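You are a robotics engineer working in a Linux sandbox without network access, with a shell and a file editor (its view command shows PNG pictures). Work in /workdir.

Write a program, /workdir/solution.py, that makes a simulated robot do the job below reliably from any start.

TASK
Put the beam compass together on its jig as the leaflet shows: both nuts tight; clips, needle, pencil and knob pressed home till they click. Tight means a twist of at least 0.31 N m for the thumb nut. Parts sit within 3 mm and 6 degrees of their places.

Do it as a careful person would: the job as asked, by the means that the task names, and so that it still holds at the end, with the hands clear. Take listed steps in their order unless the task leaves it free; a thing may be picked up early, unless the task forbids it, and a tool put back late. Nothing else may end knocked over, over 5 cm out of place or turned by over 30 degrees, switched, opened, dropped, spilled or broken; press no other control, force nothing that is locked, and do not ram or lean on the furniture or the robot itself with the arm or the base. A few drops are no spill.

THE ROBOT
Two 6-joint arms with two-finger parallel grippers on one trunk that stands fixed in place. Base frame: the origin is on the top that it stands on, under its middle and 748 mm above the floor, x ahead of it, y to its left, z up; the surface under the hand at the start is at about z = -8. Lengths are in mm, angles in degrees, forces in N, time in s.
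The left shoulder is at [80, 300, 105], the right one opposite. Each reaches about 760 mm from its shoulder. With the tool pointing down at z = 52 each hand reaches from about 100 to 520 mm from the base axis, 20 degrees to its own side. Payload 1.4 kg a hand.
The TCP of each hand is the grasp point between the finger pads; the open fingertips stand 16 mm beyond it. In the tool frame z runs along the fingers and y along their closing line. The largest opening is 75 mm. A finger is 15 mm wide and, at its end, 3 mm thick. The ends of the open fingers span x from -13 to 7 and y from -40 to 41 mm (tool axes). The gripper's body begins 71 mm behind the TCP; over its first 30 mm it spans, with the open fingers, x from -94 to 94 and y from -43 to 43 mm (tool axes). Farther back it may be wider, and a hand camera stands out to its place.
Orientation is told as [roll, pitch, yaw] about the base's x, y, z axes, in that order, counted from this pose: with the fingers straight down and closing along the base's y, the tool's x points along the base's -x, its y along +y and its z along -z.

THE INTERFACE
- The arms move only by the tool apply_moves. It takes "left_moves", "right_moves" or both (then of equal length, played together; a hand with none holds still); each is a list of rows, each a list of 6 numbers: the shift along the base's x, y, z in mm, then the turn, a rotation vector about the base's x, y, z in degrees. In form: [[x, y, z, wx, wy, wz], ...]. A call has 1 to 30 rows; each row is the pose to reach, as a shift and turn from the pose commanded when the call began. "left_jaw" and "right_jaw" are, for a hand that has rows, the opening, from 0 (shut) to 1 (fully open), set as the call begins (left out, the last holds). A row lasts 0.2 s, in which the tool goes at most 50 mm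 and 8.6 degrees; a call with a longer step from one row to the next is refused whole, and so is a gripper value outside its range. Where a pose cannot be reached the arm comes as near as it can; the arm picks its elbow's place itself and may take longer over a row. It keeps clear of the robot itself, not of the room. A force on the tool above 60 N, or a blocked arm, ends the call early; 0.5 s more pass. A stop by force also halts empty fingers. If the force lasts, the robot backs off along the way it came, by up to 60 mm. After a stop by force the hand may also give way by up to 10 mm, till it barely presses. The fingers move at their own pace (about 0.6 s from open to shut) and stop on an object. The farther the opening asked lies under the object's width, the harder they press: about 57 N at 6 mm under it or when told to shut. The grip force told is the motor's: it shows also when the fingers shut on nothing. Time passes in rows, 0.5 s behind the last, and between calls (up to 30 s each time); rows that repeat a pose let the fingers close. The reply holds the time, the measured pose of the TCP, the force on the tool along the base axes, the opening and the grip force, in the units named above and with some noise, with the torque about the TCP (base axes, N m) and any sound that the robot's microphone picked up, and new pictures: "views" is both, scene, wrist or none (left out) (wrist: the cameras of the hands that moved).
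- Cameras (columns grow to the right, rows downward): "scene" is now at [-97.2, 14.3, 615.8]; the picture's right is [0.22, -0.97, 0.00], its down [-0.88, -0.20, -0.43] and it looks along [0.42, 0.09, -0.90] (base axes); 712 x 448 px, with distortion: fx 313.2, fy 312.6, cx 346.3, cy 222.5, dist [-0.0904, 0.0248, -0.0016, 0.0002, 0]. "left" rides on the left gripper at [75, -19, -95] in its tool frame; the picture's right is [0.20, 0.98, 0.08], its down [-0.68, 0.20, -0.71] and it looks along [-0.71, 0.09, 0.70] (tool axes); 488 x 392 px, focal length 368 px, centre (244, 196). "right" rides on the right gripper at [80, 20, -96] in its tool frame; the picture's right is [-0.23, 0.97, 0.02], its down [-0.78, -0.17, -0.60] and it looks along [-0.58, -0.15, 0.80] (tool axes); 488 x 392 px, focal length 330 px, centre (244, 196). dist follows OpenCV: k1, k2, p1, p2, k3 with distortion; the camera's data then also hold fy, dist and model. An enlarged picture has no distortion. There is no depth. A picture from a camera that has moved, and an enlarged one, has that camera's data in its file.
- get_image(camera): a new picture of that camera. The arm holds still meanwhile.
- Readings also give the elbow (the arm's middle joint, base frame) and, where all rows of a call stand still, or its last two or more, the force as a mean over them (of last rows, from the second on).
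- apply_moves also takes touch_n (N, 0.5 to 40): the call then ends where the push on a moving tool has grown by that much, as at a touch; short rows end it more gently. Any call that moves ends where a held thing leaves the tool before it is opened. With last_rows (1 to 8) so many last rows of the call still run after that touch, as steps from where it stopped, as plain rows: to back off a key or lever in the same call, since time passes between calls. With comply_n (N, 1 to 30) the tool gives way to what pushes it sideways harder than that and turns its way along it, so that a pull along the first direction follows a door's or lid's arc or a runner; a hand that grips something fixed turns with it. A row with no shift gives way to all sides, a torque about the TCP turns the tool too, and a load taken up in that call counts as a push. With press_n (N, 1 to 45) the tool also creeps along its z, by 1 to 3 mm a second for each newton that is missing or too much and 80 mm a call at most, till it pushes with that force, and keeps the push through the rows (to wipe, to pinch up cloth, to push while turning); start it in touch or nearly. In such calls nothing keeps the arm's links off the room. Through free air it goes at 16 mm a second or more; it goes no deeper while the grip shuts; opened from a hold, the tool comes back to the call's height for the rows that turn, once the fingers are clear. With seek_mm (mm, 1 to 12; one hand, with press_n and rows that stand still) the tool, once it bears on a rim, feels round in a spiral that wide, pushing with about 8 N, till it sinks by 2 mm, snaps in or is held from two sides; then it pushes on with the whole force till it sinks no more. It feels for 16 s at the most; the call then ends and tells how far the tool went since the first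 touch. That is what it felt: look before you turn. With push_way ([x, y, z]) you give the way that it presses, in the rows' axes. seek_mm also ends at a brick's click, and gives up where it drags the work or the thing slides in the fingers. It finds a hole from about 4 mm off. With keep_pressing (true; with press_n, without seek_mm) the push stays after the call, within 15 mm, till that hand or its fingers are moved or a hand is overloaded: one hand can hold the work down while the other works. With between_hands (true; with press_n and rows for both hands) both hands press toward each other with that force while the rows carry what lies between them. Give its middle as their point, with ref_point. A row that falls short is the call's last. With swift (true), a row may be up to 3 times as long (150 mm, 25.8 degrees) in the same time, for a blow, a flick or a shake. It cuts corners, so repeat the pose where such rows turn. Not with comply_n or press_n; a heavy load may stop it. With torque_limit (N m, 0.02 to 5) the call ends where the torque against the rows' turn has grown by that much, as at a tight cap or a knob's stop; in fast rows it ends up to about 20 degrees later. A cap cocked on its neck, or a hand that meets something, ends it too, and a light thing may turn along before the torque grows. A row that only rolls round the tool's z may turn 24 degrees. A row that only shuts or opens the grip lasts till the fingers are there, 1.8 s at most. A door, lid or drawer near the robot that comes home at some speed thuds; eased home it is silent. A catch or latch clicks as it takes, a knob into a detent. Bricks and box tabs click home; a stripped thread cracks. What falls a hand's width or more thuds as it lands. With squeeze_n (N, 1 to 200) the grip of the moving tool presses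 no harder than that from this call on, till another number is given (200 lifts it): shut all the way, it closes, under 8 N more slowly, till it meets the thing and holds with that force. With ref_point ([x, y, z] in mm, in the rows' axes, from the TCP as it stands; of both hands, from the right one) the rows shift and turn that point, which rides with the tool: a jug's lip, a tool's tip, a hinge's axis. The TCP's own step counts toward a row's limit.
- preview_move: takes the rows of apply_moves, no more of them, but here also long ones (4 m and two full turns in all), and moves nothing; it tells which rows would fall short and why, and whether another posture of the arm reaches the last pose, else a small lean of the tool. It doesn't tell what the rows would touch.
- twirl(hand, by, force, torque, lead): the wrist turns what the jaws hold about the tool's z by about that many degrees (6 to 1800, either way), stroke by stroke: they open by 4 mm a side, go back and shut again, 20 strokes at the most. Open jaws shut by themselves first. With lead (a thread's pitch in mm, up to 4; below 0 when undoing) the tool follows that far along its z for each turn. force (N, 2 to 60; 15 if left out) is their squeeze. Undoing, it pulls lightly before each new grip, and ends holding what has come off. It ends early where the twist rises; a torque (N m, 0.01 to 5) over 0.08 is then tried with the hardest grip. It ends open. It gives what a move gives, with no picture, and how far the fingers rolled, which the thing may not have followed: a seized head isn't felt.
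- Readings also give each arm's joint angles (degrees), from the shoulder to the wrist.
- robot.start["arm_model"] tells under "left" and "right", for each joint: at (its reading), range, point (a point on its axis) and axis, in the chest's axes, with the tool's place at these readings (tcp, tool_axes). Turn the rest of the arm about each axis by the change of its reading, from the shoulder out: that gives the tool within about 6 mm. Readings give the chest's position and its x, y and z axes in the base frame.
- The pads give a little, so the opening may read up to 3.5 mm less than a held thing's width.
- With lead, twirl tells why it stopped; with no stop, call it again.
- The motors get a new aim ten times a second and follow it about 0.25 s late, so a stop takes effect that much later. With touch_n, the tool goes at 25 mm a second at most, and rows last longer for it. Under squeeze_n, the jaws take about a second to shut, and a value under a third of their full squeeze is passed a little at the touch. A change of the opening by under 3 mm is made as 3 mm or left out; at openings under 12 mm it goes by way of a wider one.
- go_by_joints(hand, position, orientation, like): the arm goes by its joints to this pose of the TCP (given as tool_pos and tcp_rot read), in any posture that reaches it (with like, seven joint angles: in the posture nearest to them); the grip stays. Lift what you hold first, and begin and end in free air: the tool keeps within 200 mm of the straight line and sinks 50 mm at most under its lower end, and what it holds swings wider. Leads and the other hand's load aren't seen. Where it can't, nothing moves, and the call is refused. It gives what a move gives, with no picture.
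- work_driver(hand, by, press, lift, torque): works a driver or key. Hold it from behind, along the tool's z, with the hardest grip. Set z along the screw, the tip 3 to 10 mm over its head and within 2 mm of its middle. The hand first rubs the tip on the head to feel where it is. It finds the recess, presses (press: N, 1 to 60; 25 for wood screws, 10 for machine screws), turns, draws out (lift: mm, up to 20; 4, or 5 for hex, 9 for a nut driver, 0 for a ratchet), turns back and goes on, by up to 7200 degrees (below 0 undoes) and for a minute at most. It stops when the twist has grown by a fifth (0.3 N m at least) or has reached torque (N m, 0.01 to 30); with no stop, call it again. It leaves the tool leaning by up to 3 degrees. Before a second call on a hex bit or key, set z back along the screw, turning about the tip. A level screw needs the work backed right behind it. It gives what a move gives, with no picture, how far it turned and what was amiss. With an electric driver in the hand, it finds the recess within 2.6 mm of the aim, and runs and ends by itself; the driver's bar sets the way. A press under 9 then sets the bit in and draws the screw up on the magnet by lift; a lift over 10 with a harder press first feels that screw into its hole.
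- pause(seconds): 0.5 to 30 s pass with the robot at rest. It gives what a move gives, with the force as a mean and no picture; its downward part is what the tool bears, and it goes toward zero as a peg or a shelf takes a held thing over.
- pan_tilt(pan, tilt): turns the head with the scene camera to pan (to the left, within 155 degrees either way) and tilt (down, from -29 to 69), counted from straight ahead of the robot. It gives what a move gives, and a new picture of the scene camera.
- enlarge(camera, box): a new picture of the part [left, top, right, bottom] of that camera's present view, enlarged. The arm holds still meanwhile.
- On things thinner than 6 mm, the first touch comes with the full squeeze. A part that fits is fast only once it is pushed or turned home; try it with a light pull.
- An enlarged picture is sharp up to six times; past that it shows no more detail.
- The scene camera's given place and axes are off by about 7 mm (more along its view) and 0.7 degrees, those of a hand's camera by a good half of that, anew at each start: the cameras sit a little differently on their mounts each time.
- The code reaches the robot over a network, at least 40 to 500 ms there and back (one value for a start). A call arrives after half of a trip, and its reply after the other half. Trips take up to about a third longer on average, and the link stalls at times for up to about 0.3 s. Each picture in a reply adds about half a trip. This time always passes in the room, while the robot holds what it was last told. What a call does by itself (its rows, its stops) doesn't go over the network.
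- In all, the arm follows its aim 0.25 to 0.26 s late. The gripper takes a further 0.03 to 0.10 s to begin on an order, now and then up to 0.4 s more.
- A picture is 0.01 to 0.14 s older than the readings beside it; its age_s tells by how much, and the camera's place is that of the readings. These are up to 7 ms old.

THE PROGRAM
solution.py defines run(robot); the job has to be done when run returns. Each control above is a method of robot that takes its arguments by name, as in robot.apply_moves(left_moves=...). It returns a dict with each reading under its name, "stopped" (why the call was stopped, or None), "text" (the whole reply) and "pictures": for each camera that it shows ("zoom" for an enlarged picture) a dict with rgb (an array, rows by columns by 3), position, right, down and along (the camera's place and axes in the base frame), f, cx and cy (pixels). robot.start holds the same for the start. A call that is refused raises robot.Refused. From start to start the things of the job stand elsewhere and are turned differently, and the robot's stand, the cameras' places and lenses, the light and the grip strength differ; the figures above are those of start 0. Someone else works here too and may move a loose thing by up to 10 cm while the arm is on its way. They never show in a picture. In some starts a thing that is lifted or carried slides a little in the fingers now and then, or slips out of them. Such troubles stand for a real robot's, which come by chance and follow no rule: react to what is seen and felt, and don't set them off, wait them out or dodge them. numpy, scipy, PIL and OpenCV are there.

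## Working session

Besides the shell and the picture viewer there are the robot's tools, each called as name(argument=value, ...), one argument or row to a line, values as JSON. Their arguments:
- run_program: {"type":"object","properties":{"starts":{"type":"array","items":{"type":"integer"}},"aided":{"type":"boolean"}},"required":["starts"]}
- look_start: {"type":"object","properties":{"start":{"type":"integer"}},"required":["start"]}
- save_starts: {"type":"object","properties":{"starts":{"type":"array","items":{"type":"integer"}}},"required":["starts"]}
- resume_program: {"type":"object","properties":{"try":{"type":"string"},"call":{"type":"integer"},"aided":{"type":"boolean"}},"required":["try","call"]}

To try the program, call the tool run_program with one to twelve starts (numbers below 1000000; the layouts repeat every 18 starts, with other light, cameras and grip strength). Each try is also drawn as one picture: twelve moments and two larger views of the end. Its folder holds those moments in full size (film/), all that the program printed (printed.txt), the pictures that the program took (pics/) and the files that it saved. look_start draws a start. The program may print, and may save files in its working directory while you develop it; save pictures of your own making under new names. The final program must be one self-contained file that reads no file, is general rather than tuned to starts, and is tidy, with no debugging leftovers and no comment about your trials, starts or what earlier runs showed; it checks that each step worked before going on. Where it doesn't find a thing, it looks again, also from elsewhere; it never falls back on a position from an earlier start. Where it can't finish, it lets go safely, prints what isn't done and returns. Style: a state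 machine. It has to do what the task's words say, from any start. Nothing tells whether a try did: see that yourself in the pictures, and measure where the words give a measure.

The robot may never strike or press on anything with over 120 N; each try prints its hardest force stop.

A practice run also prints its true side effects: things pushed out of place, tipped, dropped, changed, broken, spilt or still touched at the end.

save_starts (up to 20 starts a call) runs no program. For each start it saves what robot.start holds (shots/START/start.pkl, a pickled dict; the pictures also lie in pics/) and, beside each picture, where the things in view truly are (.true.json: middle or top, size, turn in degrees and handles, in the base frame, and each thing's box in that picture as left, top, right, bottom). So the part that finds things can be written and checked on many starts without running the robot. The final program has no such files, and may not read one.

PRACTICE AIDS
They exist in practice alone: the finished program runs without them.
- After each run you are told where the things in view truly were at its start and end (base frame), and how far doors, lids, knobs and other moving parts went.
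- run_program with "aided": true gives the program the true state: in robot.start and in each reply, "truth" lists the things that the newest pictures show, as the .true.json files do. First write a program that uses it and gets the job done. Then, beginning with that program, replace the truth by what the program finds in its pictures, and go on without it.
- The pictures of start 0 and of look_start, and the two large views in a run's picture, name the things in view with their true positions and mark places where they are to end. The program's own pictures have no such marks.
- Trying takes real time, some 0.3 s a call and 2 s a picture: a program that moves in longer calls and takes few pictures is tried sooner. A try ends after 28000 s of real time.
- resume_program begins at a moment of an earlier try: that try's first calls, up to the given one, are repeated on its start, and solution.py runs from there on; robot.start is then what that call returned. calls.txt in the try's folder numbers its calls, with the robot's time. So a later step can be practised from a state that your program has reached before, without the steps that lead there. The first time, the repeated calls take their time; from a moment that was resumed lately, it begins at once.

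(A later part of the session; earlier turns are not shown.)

View /workdir/tmp/a.png

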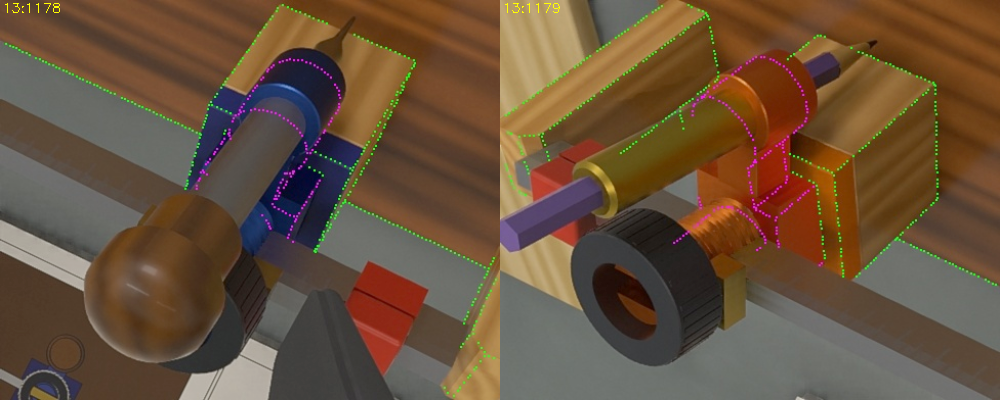

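```bash
cd /workdir && wc -l src/*.py && cat src/k_job.py && cat dev/res.py && cat dev/full.py && cat dev/mk.sh
```

```text
   144 src/a_geometry.py
   129 src/b_shapes.py
   205 src/c_parts.py
   255 src/d_vision.py
   233 src/e_belief.py
   334 src/f_eyes.py
   337 src/g_arms.py
   263 src/h_planner.py
   126 src/i_assembly.py
   316 src/j_hands.py
   352 src/k_job.py
  2694 total


# --------------------------------------------------------------------------- the state machine

MOST_SETBACKS = 10
PRESSING_ROOM = Shape([box(45, 100, (80, 300), "paper")], spacing=100)
KIT = {"jig": JIG, "leaflet": LEAFLET, "beam board": BEAM_BOARD, "needle head": NEEDLE_HEAD, "pencil head": PENCIL_HEAD,
       "pencil": PENCIL, "needle": NEEDLE, "pad 1": PAD, "pad 2": PAD, "nut 1": NUT, "nut 2": NUT,
       "clip 1": CLIP, "clip 2": CLIP, "knob": KNOB, "beam": BEAM, "head board": HEAD_BOARD}
BOARD_SEATS = {BEAM: [(48, 0, 17.3)], **dict.fromkeys((NEEDLE, PENCIL), [(-47.3, -117.1, 12), (3.2, -117.1, 12)])}


class State(Enum):
    """Each state's value names the method of Job that does its work and returns the next state."""
    CLEAR_VIEW = "clear_view"
    CHOOSE_STEP = "choose_step"
    SURVEY = "survey"
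    CALIBRATE = "calibrate"
    LOCATE = "locate"
    APPROACH = "approach"
    PLAN = "plan"
    TAKE = "take"
    CARRY = "carry"
    SET_DOWN = "set_down"
    HAND_OVER = "hand_over"
    PUT_BACK = "put_back"
    INSERT = "insert"
    PLACE = "place"
    SCREW = "screw"
    BRACE = "brace"
    PRESS = "press"
    VERIFY = "verify"
    STAND_UP = "stand_up"
    RECOVER = "recover"
    INSPECT = "inspect"
    REPORT = "report"
    DONE = None


@dataclass
class Attempt:
    """What has happened so far in the present step."""
    setbacks: list = field(default_factory=list)
    refuted: list = field(default_factory=list)
    shunned: list = field(default_factory=list)
    stops: int = 0
    origin: np.ndarray = None
    second_chance: bool = False


class Job:
    def __init__(self, robot):
        self.link = Link(robot)
        self.things = {name: Thing(name, kind) for name, kind in KIT.items()}
        self.jig = self.things["jig"]
        self.belief = Belief(list(self.things.values()))
        self.eyes = Eyes(self.link, self.belief)
        self.finder = Finder(self.eyes, self.jig)
        self.room = Room(self.belief, self.eyes, self.jig)
        self.assembly = Assembly(self.things, self.belief, self.eyes)
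        self.hands = {name: Hand(Arm(name, self.link, self.belief, self.room), self.eyes, self.assembly)
                      for name in HANDS}
        self.state, self.todo, self.uncalibrated = State.CLEAR_VIEW, list(STEPS), list(HANDS)
        self.hand, self.move, self.attempt, self.upright = self.hands["left"], None, Attempt(), True

    @property
    def step(self):
        return (self.todo or STEPS[-1:])[0]

    @property
    def part(self):
        return self.things[self.step.part]

    def other(self, hand):
        return self.hands[HANDS[hand.name == "left"]]

    def run(self):
        while self.state is not State.DONE:
            try:
                self.state = getattr(self, self.state.value)()
            except Trouble as trouble:
                print(f"{self.state.name}: {trouble}")
                self.attempt.setbacks.append(trouble)
                self.state = State.RECOVER if len(self.attempt.setbacks) <= MOST_SETBACKS + 3 else State.REPORT

    def hands_near(self, point):
        return sorted(self.hands.values(), key=lambda hand: length(ARM_FOOT[hand.name] - point))

    def park_hands(self):
        for hand in self.hands.values():
            hand.park()

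    def reachable(self, name, tool):
        other = self.other(self.hands[name])
        if not other.arm.held():
            other.park()
        return self.hands[name].arm.reaches(tool)

    def seek(self, thing, camera="scene", cells=None, likely=()):
        """Searches for a thing: on its seats on the beam board, then outward from where it was last known."""
        board = self.things["beam board"]
        seats = BOARD_SEATS.get(thing.kind, []) if board.located else []
        likely = [*likely, *(self.belief.pose(board) @ frame(np.array(seat) * self.belief.scale, Z * 90) for seat in seats)]
        cells = cells or cells_near(thing.hint)[:9 if thing.kind.grips and len(self.attempt.setbacks) < 2 else None]
        return self.finder.find(camera, thing, cells, likely, self.attempt.refuted)

    def seek_by_hand(self, thing, likely=()):
        """Searches with the hands' cameras, which see behind what stands in the scene camera's way."""
        for cell in [thing.hint * (1, 1, 0), *cells_near(thing.hint)[:6]]:
            for hand in self.hands_near(cell):
                self.other(hand).park()
                self.finder.tiles.clear()
                if hand.view(cell, 330) and self.seek(thing, hand.name, [cell], likely):
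                    return True
        return False

    def adopt(self, move):
        if move is None:
            raise Unreachable(self.part)
        self.move, self.hand = move, self.hands[move.hand]

    def next_move(self, leeway, giver=None):
        planner = Planner(self.room, self.part, self.step.lift, self.attempt.shunned)
        return planner.first_move(self.assembly.seat(self.step), self.step.fastening == "screw", leeway,
                                  self.attempt.stops, self.reachable, giver)

    def clear_view(self):
        for hand in self.hands.values():
            hand.arm.relax()
            hand.arm.follow([hand.arm.raised(hand.arm.joints, 150), PARKED[hand.name]], 30)
        return State.CHOOSE_STEP

    def choose_step(self):
        if len(self.attempt.setbacks) > MOST_SETBACKS:
            self.park_hands()
            return State.REPORT
        if not self.jig.located:
            return State.SURVEY
        if self.uncalibrated:
            return State.CALIBRATE
        if not self.upright:
            return State.STAND_UP
        return State.LOCATE if self.todo else State.INSPECT

    def survey(self):
        """Finds the jig and everything around it."""
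        self.park_hands()
        self.finder.tiles.clear()
        self.eyes.turn_head(self.jig.hint)
        self.eyes.balance("scene")
        if not (self.seek(self.jig) or self.seek_by_hand(self.jig)):
            raise Trouble("the jig was not found")
        leaflet = self.things["leaflet"]
        behind = self.belief.pose(self.jig) @ LEAFLET.resting(LEAFLET.rests[0][0], 0, 275 * Y, 1)
        self.belief.put(leaflet, behind, spread((40, 40, 3), (0.5, 0.5, 5)))
        self.eyes.look("scene", [leaflet], border=40)
        for thing in self.things.values():
            if not thing.located:
                side = -1 if re.search("head|pad|nut", thing.name) else 1
                thing.hint = carry(self.belief.pose(self.jig), 250 * side * X)
                (self.finder.trace_board if thing.name == "head board" else self.seek)(thing)
        return State.CHOOSE_STEP

    def calibrate(self):
        self.park_hands()
        self.hands[self.uncalibrated[0]].calibrate()
        self.uncalibrated.pop(0)
        return State.CHOOSE_STEP

    def locate(self):
        """Makes sure of the jig's place and the part's, and after a setback of the boards' too."""
        boards = [thing for thing in self.belief.located() if thing.kind.fittings and self.attempt.setbacks]
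        for thing in (self.jig, *boards, self.part):
            if thing.located and self.eyes.look("scene", [thing], border=30) == [False]:
                self.belief.lose(thing)
        if not all(thing.located for thing in (self.jig, *boards)):
            return State.SURVEY
        if not self.part.located:
            self.park_hands()
            self.finder.tiles.clear()
            likely = [self.assembly.seat(self.step) @ frame(Z * self.step.rest)] if self.attempt.origin is not None else []
            if not (self.seek(self.part, likely=likely) or self.seek_by_hand(self.part, likely)):
                self.attempt.refuted.clear()
                raise Trouble(f"the {self.part.name} was not found")
        return State.APPROACH

    def approach(self):
        """Takes a close look at the part, which a former try may have left on its seat."""
        move, spot = self.next_move(leeway=15), self.eyes.corners(self.part).mean(axis=0)
        if move:
            self.adopt(move)
            self.hand.approach(self.part, move)
        else:
            self.park_hands()
            self.hand = next((hand for hand in self.hands_near(spot) if hand.view(spot, 220)), self.hand)
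        if not self.finder.confirm(self.hand.name, self.part):
            self.attempt.refuted.append(spot)
            raise Trouble(f"the {self.part.name} is not where it was")
        if self.assembly.entered(self.step) and self.step.fastening == "press":
            return State.VERIFY
        if self.assembly.seated(self.step) and self.step.fastening == "place":
            return State.VERIFY
        self.finder.settle(self.part)
        return State.PLAN

    def plan(self):
        self.adopt(self.next_move(leeway=2 + len(self.attempt.setbacks)))
        return State.CARRY if self.part.carrier in HANDS else State.TAKE

    def take(self):
        self.hand.grip(self.part, self.move)
        if self.assembly.entered(self.step) and self.step.fastening == "screw":
            return State.SCREW
        self.attempt.origin, self.attempt.second_chance = self.belief.pose(self.part), True
        self.hand.lift(self.part, self.step.lift)
        return State.PLAN

    def carry(self):
        self.hand.hover(moved(self.move.target, Z * self.step.lift) @ inverse(self.part.pose), 25)
        self.hand.inspect_grip(self.part)
        return State(self.move.ending)

    def set_down(self):
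        self.hand.set_down(self.part, self.move)
        self.attempt.stops += 1
        if self.attempt.stops > 3:
            raise Trouble(f"the {self.step.part} was set down too often")
        return State.CHOOSE_STEP

    def hand_over(self):
        giver = self.hand
        self.attempt.stops += 1
        self.adopt(self.next_move(leeway=0.1, giver=giver.name))
        self.hand.grip(self.part, self.move)
        if not self.hand.holds():
            raise Trouble(f"the {self.hand.name} hand missed the {self.step.part}")
        giver.let_go(self.part, 50, self.hand.name)
        self.hand.lift(self.part, 10)
        return State.PLAN

    def put_back(self):
        self.move.target = self.move.place = self.attempt.origin
        self.hand.hover(moved(self.move.target, Z * self.step.lift) @ inverse(self.part.pose), 25)
        return State.SET_DOWN

    def insert(self):
        """After a setback the other hand's camera watches too, and the hand feels around for longer."""
        self.link.clicked, helper = False, self.other(self.hand)
        if self.attempt.setbacks and helper.view(self.assembly.nose(self.step), 240):
            self.hand.insert(self.step, [helper.name], (0, 0, Y, -Y, X, -X, Z, -Z))
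            helper.park()
        else:
            self.hand.insert(self.step, [], (0, 0, Y, -Y))
        return State.SCREW if self.step.fastening == "screw" else State.PLACE

    def place(self):
        self.hand.lower(self.step)
        self.hand.let_go(self.part, self.move.standoff, self.jig)
        return State.VERIFY

    def screw(self):
        self.hand.screw(self.step)
        return State.VERIFY

    def brace(self):
        """The far hand takes hold of the beam."""
        presser, beam = self.hands[self.step.presser], self.things["beam"]
        presser.park()
        self.upright = False
        kept_free = PRESSING_ROOM, self.assembly.seat(self.step) @ frame(Z * self.part.kind.grips[0][0][2]), 1
        self.adopt(Planner(self.room, beam).pushing_grip(self.other(presser).name, [kept_free]))
        self.hand.grip(beam, self.move)
        return State.PRESS

    def press(self):
        helper = self.hand
        neighbours = [(shape, pose, 1) for shape, pose in self.eyes.body(helper.name)]
        self.adopt(Planner(self.room, self.part, 0, self.attempt.shunned).pushing_grip(self.step.presser, neighbours))
        self.hand.grip(self.part, self.move)
        self.hand.press(self.step, helper)
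        self.hand.let_go(self.part, self.move.standoff, self.jig)
        helper.let_go(self.things["beam"], 25, self.jig)
        if not self.link.clicked:
            raise Trouble(f"the {self.step.part} did not click")
        return State.VERIFY

    def verify(self):
        """A pressed part is home once it has clicked; any other has to be seen on its seat."""
        step = self.step
        pressed = step.fastening == "press" and self.link.clicked
        unpressed = step.fastening == "press" and not pressed
        self.assembly.unsettle()
        self.assembly.expect(step, step.rest * unpressed)
        if self.assembly.watch(step, self.hand.name, "scene") is False and not pressed:
            raise Missing(self.part)
        if unpressed:
            return State.BRACE
        if not (pressed or self.assembly.seated(step)):
            raise Trouble(f"the {step.part} does not sit well")
        self.todo.pop(0)
        self.attempt, self.link.clicked = Attempt(), False
        return State.CHOOSE_STEP

    def stand_up(self):
        """With its points in front the compass tips easily. Where it has, a hand stands it up again."""
        self.park_hands()
        self.upright = not self.assembly.tipped()
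        if not self.upright:
            self.attempt.setbacks.append(Trouble("the compass has tipped"))
            for step in STEPS[:len(STEPS) - len(self.todo)]:
                self.assembly.expect(step)
            beam, hand = self.things["beam"], HANDS[len(self.attempt.setbacks) % 2]
            self.adopt(Planner(self.room, beam).pushing_grip(hand, [], spares=(32, 24)))
            self.hand.stand_up(beam, self.move)
        return State.CHOOSE_STEP

    def recover(self):
        """Frees the hands from the work, and goes on from what is still in them."""
        trouble = self.attempt.setbacks[-1]
        if len(self.attempt.setbacks) > 1 or not isinstance(trouble, Missing):
            self.attempt.shunned.append((self.hand.name, self.hand.arm.joints))
        for hand in sorted(self.hands.values(), key=lambda each: each is not self.hand):
            hand.withdraw(self.step.lift)
        if self.part.located and self.part.carrier in HANDS:
            self.hand = self.hands[self.part.carrier]
            hopeful, self.attempt.second_chance = self.attempt.second_chance and not isinstance(trouble, Missing), False
            return State.PLAN if hopeful and len(self.attempt.setbacks) <= MOST_SETBACKS else State.PUT_BACK
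        if isinstance(trouble, Missing) and trouble.thing is self.part and self.part.located:
            if isinstance(trouble, Unreachable):
                self.attempt.refuted.append(self.eyes.corners(self.part).mean(axis=0))
            self.belief.lose(self.part)
        return State.CHOOSE_STEP

    def inspect(self):
        """Looks the finished compass over, with each hand's camera in turn."""
        for hand in self.hands.values():
            self.other(hand).park()
            if hand.view(self.assembly.seat(STEPS[2])[:3, 3], 300):
                self.assembly.unsettle()
                for step in STEPS:
                    self.assembly.watch(step, hand.name)
        self.park_hands()
        self.todo = [step for step in STEPS if not self.assembly.seated(step)]
        return State.REPORT

    def report(self):
        print("Not done: " + ", ".join(step.part for step in self.todo) if self.todo else "The compass is assembled.")
        return State.DONE


def run(robot):
    Job(robot).run()
def main(robot):
    global QUIET
    J=restore(RESUME,robot); J.todo=STEPS[12-len(J.todo):]; J.run(); QUIET=False
def main(robot):
    global QUIET
    Job(robot).run(); QUIET=False
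#!/bin/bash
# usage: dev/mk.sh script.py [RESUME path]
cd /workdir; (cat src/*.py dev/harness.py; echo "RESUME='$2'"; cat $1) > solution.py; python3 -m py_compile solution.py
for d in runs/*; do n=${d#runs/}; [[ ${n:0:3} > 011 ]] && rm -rf $d/pics; done; true
```

```bash
cd /workdir && cat src/j_hands.py
```

```text
# --------------------------------------------------------------------------- handling

TIGHT_TORQUE = 0.7  # N m as read, which includes the wrist's friction
SEATED_TORQUE = 0.2
FULL_SQUEEZE, LIGHT_SQUEEZE = 200, 20


def tolerance(axes, shifts, turns):
    return np.kron(np.eye(2), axes[:3, :3]) @ np.sqrt(spread(shifts, turns))


class Hand:
    """What one arm can do, guided by its camera."""

    def __init__(self, arm, eyes, assembly):
        self.arm, self.eyes, self.assembly = arm, eyes, assembly
        self.name, self.link, self.belief, self.room = arm.hand, arm.link, arm.belief, arm.room

    @property
    def parked(self):
        return np.abs(self.arm.joints - PARKED[self.name]).max() < 5

    def park(self):
        if not self.parked:
            self.arm.travel(PARKED[self.name])

    def withdraw(self, lift):
        """Ends every push, and lifts what the hand carries or else lets go and parks."""
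        arm = self.arm
        arm.relax()
        if arm.held() and self.holds():
            arm.slide(moved(arm.pose, Z * lift), 6)
            return
        for thing in arm.held():
            self.belief.lose(thing)
        if not self.parked:
            arm.set_jaw(arm.opening + 11 * self.holds())
            arm.slide(arm.pose @ frame(-Z * 30), 6)
            self.park()

    def hover(self, tool, height, opening=None):
        self.arm.travel(self.arm.raised(self.belief.joints_to_reach(self.name, tool)[0], height), opening)

    def viewpoints(self, point, distance):
        """Joint angles, well clear of everything, at which the camera sees a point from that distance."""
        turns = [rotation(Z * yaw) @ rotation((roll, pitch, 0)) @ FINGERS_DOWN
                 for yaw in range(-180, 180, 20) for pitch in (-20, 0, 20, 40, 55) for roll in (-25, 0, 25)]
        ahead = carry(self.eyes.mount[self.name], unit((0, -0.15, 1)) * distance)
        tools = np.array([frame(point - turn @ ahead, turn) for turn in turns])
        joints, margins = self.belief.joints_to_reach(self.name, tools)
        joints = thinned(joints[(margins > 8) & (np.abs(joints[:, 0]) < 75)], 60)
        if len(joints):
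            probes = self.room.hand_probes(self.name, WIDEST_OPENING)
            joints = joints[self.room.gaps(self.name, joints, probes, self.room.obstacles(self.name), 46) > 45]
        return joints

    def view(self, point, distance):
        """Turns the camera to a point, if the arm can, and by choice along a free line of sight."""
        views = self.viewpoints(point, distance)
        if len(views):
            cameras = (self.belief.frames(self.name, views)[:, 6] @ self.eyes.mount[self.name])[:, :3, 3]
            sights = np.linspace(point, cameras, 16)[2:]
            gaps = self.room.distances(sights.reshape(-1, 3), self.room.obstacles(self.name), 15)
            free = np.minimum(gaps.reshape(len(sights), -1).min(axis=0), 15)
            self.arm.travel(views[(np.linalg.norm(views - PARKED[self.name], axis=1) - 10 * free).argmin()], WIDEST_OPENING)
        return len(views) > 0

    def calibrate(self):
        """Shows the jig to the camera in postures that differ as much as may be."""
        arm, jig = self.arm, self.assembly.jig
        self.belief.forget_errors(self.name)
        views = np.vstack([self.viewpoints(carry(self.belief.pose(jig), 50 * Z), distance) for distance in (280, 380)])
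        seen, verdicts = [arm.joints], []
        for count in range(min(7, len(views))):
            apart = np.linalg.norm(views[:, None] - np.array(seen), axis=2).min(axis=1)
            seen.append(views[apart.argmax() if count else apart.argmin()])
            arm.travel(seen[-1], 40 if count == 0 else WIDEST_OPENING)
            if count == 0:
                self.eyes.balance(self.name)
                self.eyes.look_at_fingers(self.name)
                arm.set_jaw(WIDEST_OPENING)
            for _ in range(1 + (count < 2)):
                self.belief.doubt_errors(self.name, 0.25 * (count < 3))
                verdicts += self.eyes.look(self.name, [jig], border=40)
        if verdicts[-5:].count(False) > 1:
            raise Trouble(f"the {self.name} camera does not see the jig as it should")

    def aim(self, look, miss, allowed, tries, farthest=np.inf):
        """Looks and corrects by turns until the miss, a step and the point that it is about, is small enough.

        It leaves off where the hand is held up, rather than push on. Gives the last miss as a share of what is allowed."""
        last, futile = np.zeros(3), 0
        for count in range(tries + 1):
            look()
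            step, point = miss()
            share = np.abs(np.linalg.solve(allowed, step)).max()
            last, futile = step[:3], futile + length(last) * (step[:3] @ last > 0.75 * last @ last > 4)
            if share < 1 or count == tries or futile > 5 or length(last) > farthest:
                return share
            self.arm.correct(step, point, allowed)

    def aim_tips(self, look, goal, shifts, turns, worst=2.5, farthest=np.inf):
        def miss():
            tips = self.arm.pose @ frame(Z * FINGERTIP)
            return step_between(tips, goal() @ frame(Z * FINGERTIP)), tips[:3, 3]

        if self.aim(look, miss, tolerance(self.arm.pose, shifts, turns), 5, farthest) > worst:
            raise Trouble(f"the {self.name} hand does not get into place")

    def holds(self):
        return self.arm.opening > 2 and self.link.reading[f"{self.name}_gripper_force"] > 8

    def square(self, thing):
        """Supposes that the jaws have turned a thing flat against themselves, as surely as their opening fits that."""
        point, axis, width, _ = max(thing.kind.grips, key=lambda grip: abs(thing.pose[1, :3] @ grip[1]))
        pinch, across = frame(np.array(point) * self.belief.scale), thing.pose[:3, :3] @ axis
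        pose = moved(thing.pose @ pinch, turn=turn_onto(across, Y * across[1]))
        misfit = max(abs(self.arm.opening + 0.8 - width * self.belief.scale) - 0.6, 0)
        doubt = spread((1, 0.4, 1), (0.4, 1.5, 0.4)) + min(misfit, 1) * spread(1.5, 10)
        self.belief.put(thing, moved(pose, -Y * pose[1, 3]) @ inverse(pinch), doubt, self.name)

    def inspect_grip(self, thing):
        """Sees how the thing sits in the fingers, where it may have slid."""
        for shift, turn in ((1, 1.5), (4, 12)):
            self.belief.stir(thing, shift, turn)
            if self.holds() and self.eyes.look(self.name, [thing]) != [False]:
                return
        raise Missing(thing)

    def look_around(self, thing):
        corners = self.eyes.corners(thing)
        around = [other for other in self.belief.located() if other is not thing and other.kind.shape.clearance(
            carry(inverse(self.belief.pose(other)), corners)).min() < 70]
        for other in around:
            if other.carrier is None and other.kind is not JIG:
                self.belief.stir(other, 1.5, 0.3)
        if around:
            self.eyes.look(self.name, around, corners, 90)

    def approach(self, thing, move):
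        """Hovers over a thing and looks at what lies around it."""
        self.arm.relax()
        self.hover(self.belief.pose(thing) @ move.tool @ frame(-Z * move.standoff), 45, max(move.opening, 50))
        self.look_around(thing)

    def grip(self, thing, move):
        def goal(back):
            return self.belief.pose(thing) @ move.tool @ frame(-Z * back)

        def look():
            if self.eyes.look(self.name, [thing]) == [False]:
                raise Missing(thing)
            if self.belief.joints_to_reach(self.name, goal(0))[1] < 0:
                raise Trouble(f"the {self.name} hand cannot take the {thing.name} that way")

        if length(step_between(self.arm.pose, goal(move.standoff)) - 45 * np.eye(6)[2]) > 20:
            self.approach(thing, move)
            look()
        self.arm.slide(goal(move.standoff), 8, opening=move.opening)
        self.aim_tips(look, lambda: goal(move.standoff), (2, (move.opening - move.width) / 8, 2), 1.5)
        self.arm.slide(goal(0), 4)
        self.aim_tips(look, lambda: goal(0), (1.2, 1.5, 1), 1.5, worst=4, farthest=9)
        self.arm.set_jaw(0, squeeze_n=FULL_SQUEEZE)

    def lift(self, thing, height):
        self.belief.hand_over(thing, self.name)
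        if thing.kind.flat:
            self.square(thing)
        self.arm.slide(moved(self.arm.pose, Z * height), 6)
        self.inspect_grip(thing)

    def let_go(self, thing, standoff, carrier):
        self.arm.set_jaw(self.arm.opening + 11)
        self.belief.hand_over(thing, carrier)
        self.arm.slide(self.arm.pose @ frame(-Z * standoff), 6)

    def set_down(self, thing, move):
        def goal(height):
            return moved(move.target, Z * height) @ inverse(thing.pose)

        self.look_around(thing)
        self.arm.slide(goal(6), 6)
        self.aim_tips(lambda: self.look_around(thing), lambda: goal(5), (3, 3, 2.5), 2, worst=5, farthest=12)
        spot = self.belief.pose(thing)[:3, 3]
        self.arm.dip(spot, spot[2] - move.target[2, 3] + 1.5)
        self.let_go(thing, move.standoff, None)
        self.belief.put(thing, moved(move.place, (self.belief.pose(thing) - move.target)[:3, 3]), spread(3, 5))
        self.eyes.look(self.name, [thing])

    def insert(self, step, witnesses, ways):
        """Aims the held part just over its seat's mouth, a little aside in each of these ways, and dips it until it sinks."""
        arm, assembly = self.arm, self.assembly
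        top, entry = step.depth * self.belief.scale, np.clip(step.entry, 3, 7)
        entered = top - min(0.35 * step.entry, 4.5)

        def look():
            if assembly.watch(step, self.name, *witnesses) is False:
                self.inspect_grip(assembly.things[step.part])

        def miss():
            nose, away = assembly.nose(step), np.r_[aside[:2], top, 0, 0, aside[2]] - assembly.offset(step)
            return np.kron(np.eye(2), assembly.seat(step)[:3, :3]) @ away - 4 * arm.lowering(nose), nose

        assembly.watch(step, self.name, "scene")
        arm.slide(assembly.tool_for(step, top + 6), 5)
        for way in ways:
            aside = 1.3 * np.multiply(way, (*step.play[:2], min(step.play[4], 1.5)))
            assembly.watch(step, "scene")
            allowed = tolerance(assembly.seat(step), (*step.play[:2], 1), step.play[2:])
            allowed[:, 2] = 2 * arm.lowering(assembly.nose(step))
            if self.aim(look, miss, allowed, 14) > 1 and length(miss()[0][:3]) > 3.5:
                raise Trouble(f"the {step.part} does not get over its seat")
            for beyond in (1, 3):
                arm.dip(assembly.nose(step), assembly.height(step) - top + entry + beyond)
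                assembly.unsettle()
                self.belief.stir(assembly.things[step.part], 0.3, 0.5)
                look()
                if assembly.height(step) < entered:
                    return
            arm.dip(assembly.nose(step), -4.5)
        raise Trouble(f"the {step.part} does not enter")

    def lower(self, step):
        """Lets the entered part down as far as it goes without force. Where it sticks, the hand leans on it and stirs."""
        for beyond in (-1, 3, 6, 8, 10):
            goal = self.assembly.tool_for(step, step.rest - beyond)
            self.arm.slide(goal, 4, free=False)
            if beyond > 3:
                self.arm.circle(goal, 0.6 * beyond)
            self.belief.stir(self.assembly.things[step.part], 0.5, 0.5)
            self.assembly.unsettle()
            self.assembly.watch(step, self.name)
            if self.assembly.height(step) < step.rest + (1.8 if step.base == "beam" and beyond < 8 else 3.5):
                return
        raise Trouble(f"the {step.part} sticks on its way down")

    def ring(self, step, height, grip):
        """Joint angles, clockwise, along the longest turn that the hand can make with this grip on the nut."""
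        nut = self.assembly.seat(step) @ frame(Z * height)
        poses = np.array([nut @ frame(turn=Z * yaw) @ grip for yaw in range(360, -360, -3)])
        joints, margins = self.belief.joints_to_reach(self.name, poses)
        return max((run[1:] for run in np.split(joints, np.flatnonzero(margins < 2))), key=len)

    def wind(self, step, grip):
        """Turns the held nut as far as the wrist goes. True once it is tight."""
        def ahead():
            ring = self.ring(step, max(self.assembly.height(step) - 1.5, -0.3), grip)
            return ring[ring[:, 5] < self.arm.joints[5] - 2]

        with contextlib.suppress(Stopped):
            while len(ahead()) > 2 and self.link.moment(self.name)[2] < SEATED_TORQUE:
                self.arm.follow(ahead()[:40], 33, free=False, squeeze_n=LIGHT_SQUEEZE, torque_limit=SEATED_TORQUE)
        for joints in ahead()[:15]:
            self.arm.play([joints] * 2, squeeze_n=FULL_SQUEEZE)
            if self.link.moment(self.name)[2] > TIGHT_TORQUE:
                self.arm.set_jaw(0)
                return True
        return False

    def screw(self, step):
        """Screws the nut down, stroke by stroke, until it is tight on its seat."""
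        arm, assembly = self.arm, self.assembly
        grip = inverse(nearest_twin(NUT, self.belief.pose(assembly.things[step.part]), frame(), self.belief.scale)) @ arm.pose
        regrips = [frame(3.5 * Z, rotation(-Y * lean) @ FINGERS_DOWN) @ frame(-Z * FINGERTIP) for lean in range(0, 25, 4)]
        regrip = max(regrips, key=lambda each: min(len(self.ring(step, step.depth + 4, each)), 60))
        for _ in range(40):
            height, start = assembly.height(step), arm.joints[5]
            assembly.expect(step, height)
            tight, grip = self.wind(step, grip), regrip
            assembly.unsettle()
            assembly.expect(step, max(height - (start - arm.joints[5]) / 240, 0))
            arm.set_jaw(56)
            if assembly.watch(step, self.name) is False:
                raise Missing(assembly.things[step.part])
            if tight and assembly.height(step) < 1.5:
                arm.slide(moved(arm.pose, Z * 22), 6)
                return
            ring = self.ring(step, assembly.height(step) + 1, grip)
            arm.follow(np.vstack([ring[ring[:, 5] > arm.joints[5]][::-1], ring[0]]), 45)
            goal = moved(self.belief.frames(self.name, ring[0])[6], -Z)
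            self.aim_tips(lambda: assembly.watch(step, self.name), lambda: goal, (1.2, 2, 1.2), (2, 2, 10))
            arm.set_jaw(0, squeeze_n=LIGHT_SQUEEZE)
            arm.set_jaw(0)
        raise Trouble(f"the {step.part} does not get tight")

    def stand_up(self, beam, move):
        """Shuts the jaws where the beam belongs, which draws a tipped compass upright, and presses it onto the jig."""
        def goal(back):
            return self.belief.pose(beam) @ move.tool @ frame(-Z * back)

        self.hover(goal(move.standoff), 45, move.opening)
        for back in (move.standoff, 0):
            self.arm.slide(goal(back), 5)
            self.aim_tips(lambda: self.eyes.look(self.name, [self.assembly.jig]), lambda: goal(back), 1.5, 1.5, worst=4)
        self.arm.set_jaw(0, squeeze_n=FULL_SQUEEZE)
        for force in (10, 0):
            self.arm.push(self.arm.motors, -force * Z)
        self.let_go(beam, move.standoff, self.assembly.jig)

    def press(self, step, helper):
        """Pushes the gripped part down ever harder until it clicks, while the helper keeps the beam from tipping."""
        across, up = self.belief.pose(self.assembly.jig)[:3, 1:3].T
        along, start, braced = np.cross(across, up), self.arm.pose, helper.arm.motors
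        wrist = helper.arm.windup(braced)[:, 3:]
        for force in range(6, 49, 3):
            brace = 0.3 * force * across * (step.base != "beam") - (10 + 0.5 * force) * up
            easing = -(along @ wrist) @ (brace @ wrist) / length(along @ wrist) ** 2
            helper.arm.push(braced, brace + along * np.clip(easing, -10, 10))
            joints = self.belief.joints_to_reach(self.name, moved(start, Z * (self.arm.pose - start)[2, 3]))[0]
            self.arm.push(joints, -force * up)
            if self.link.clicked:
                break
        for arm in (self.arm, helper.arm):
            arm.push(arm.motors, np.zeros(3))
```

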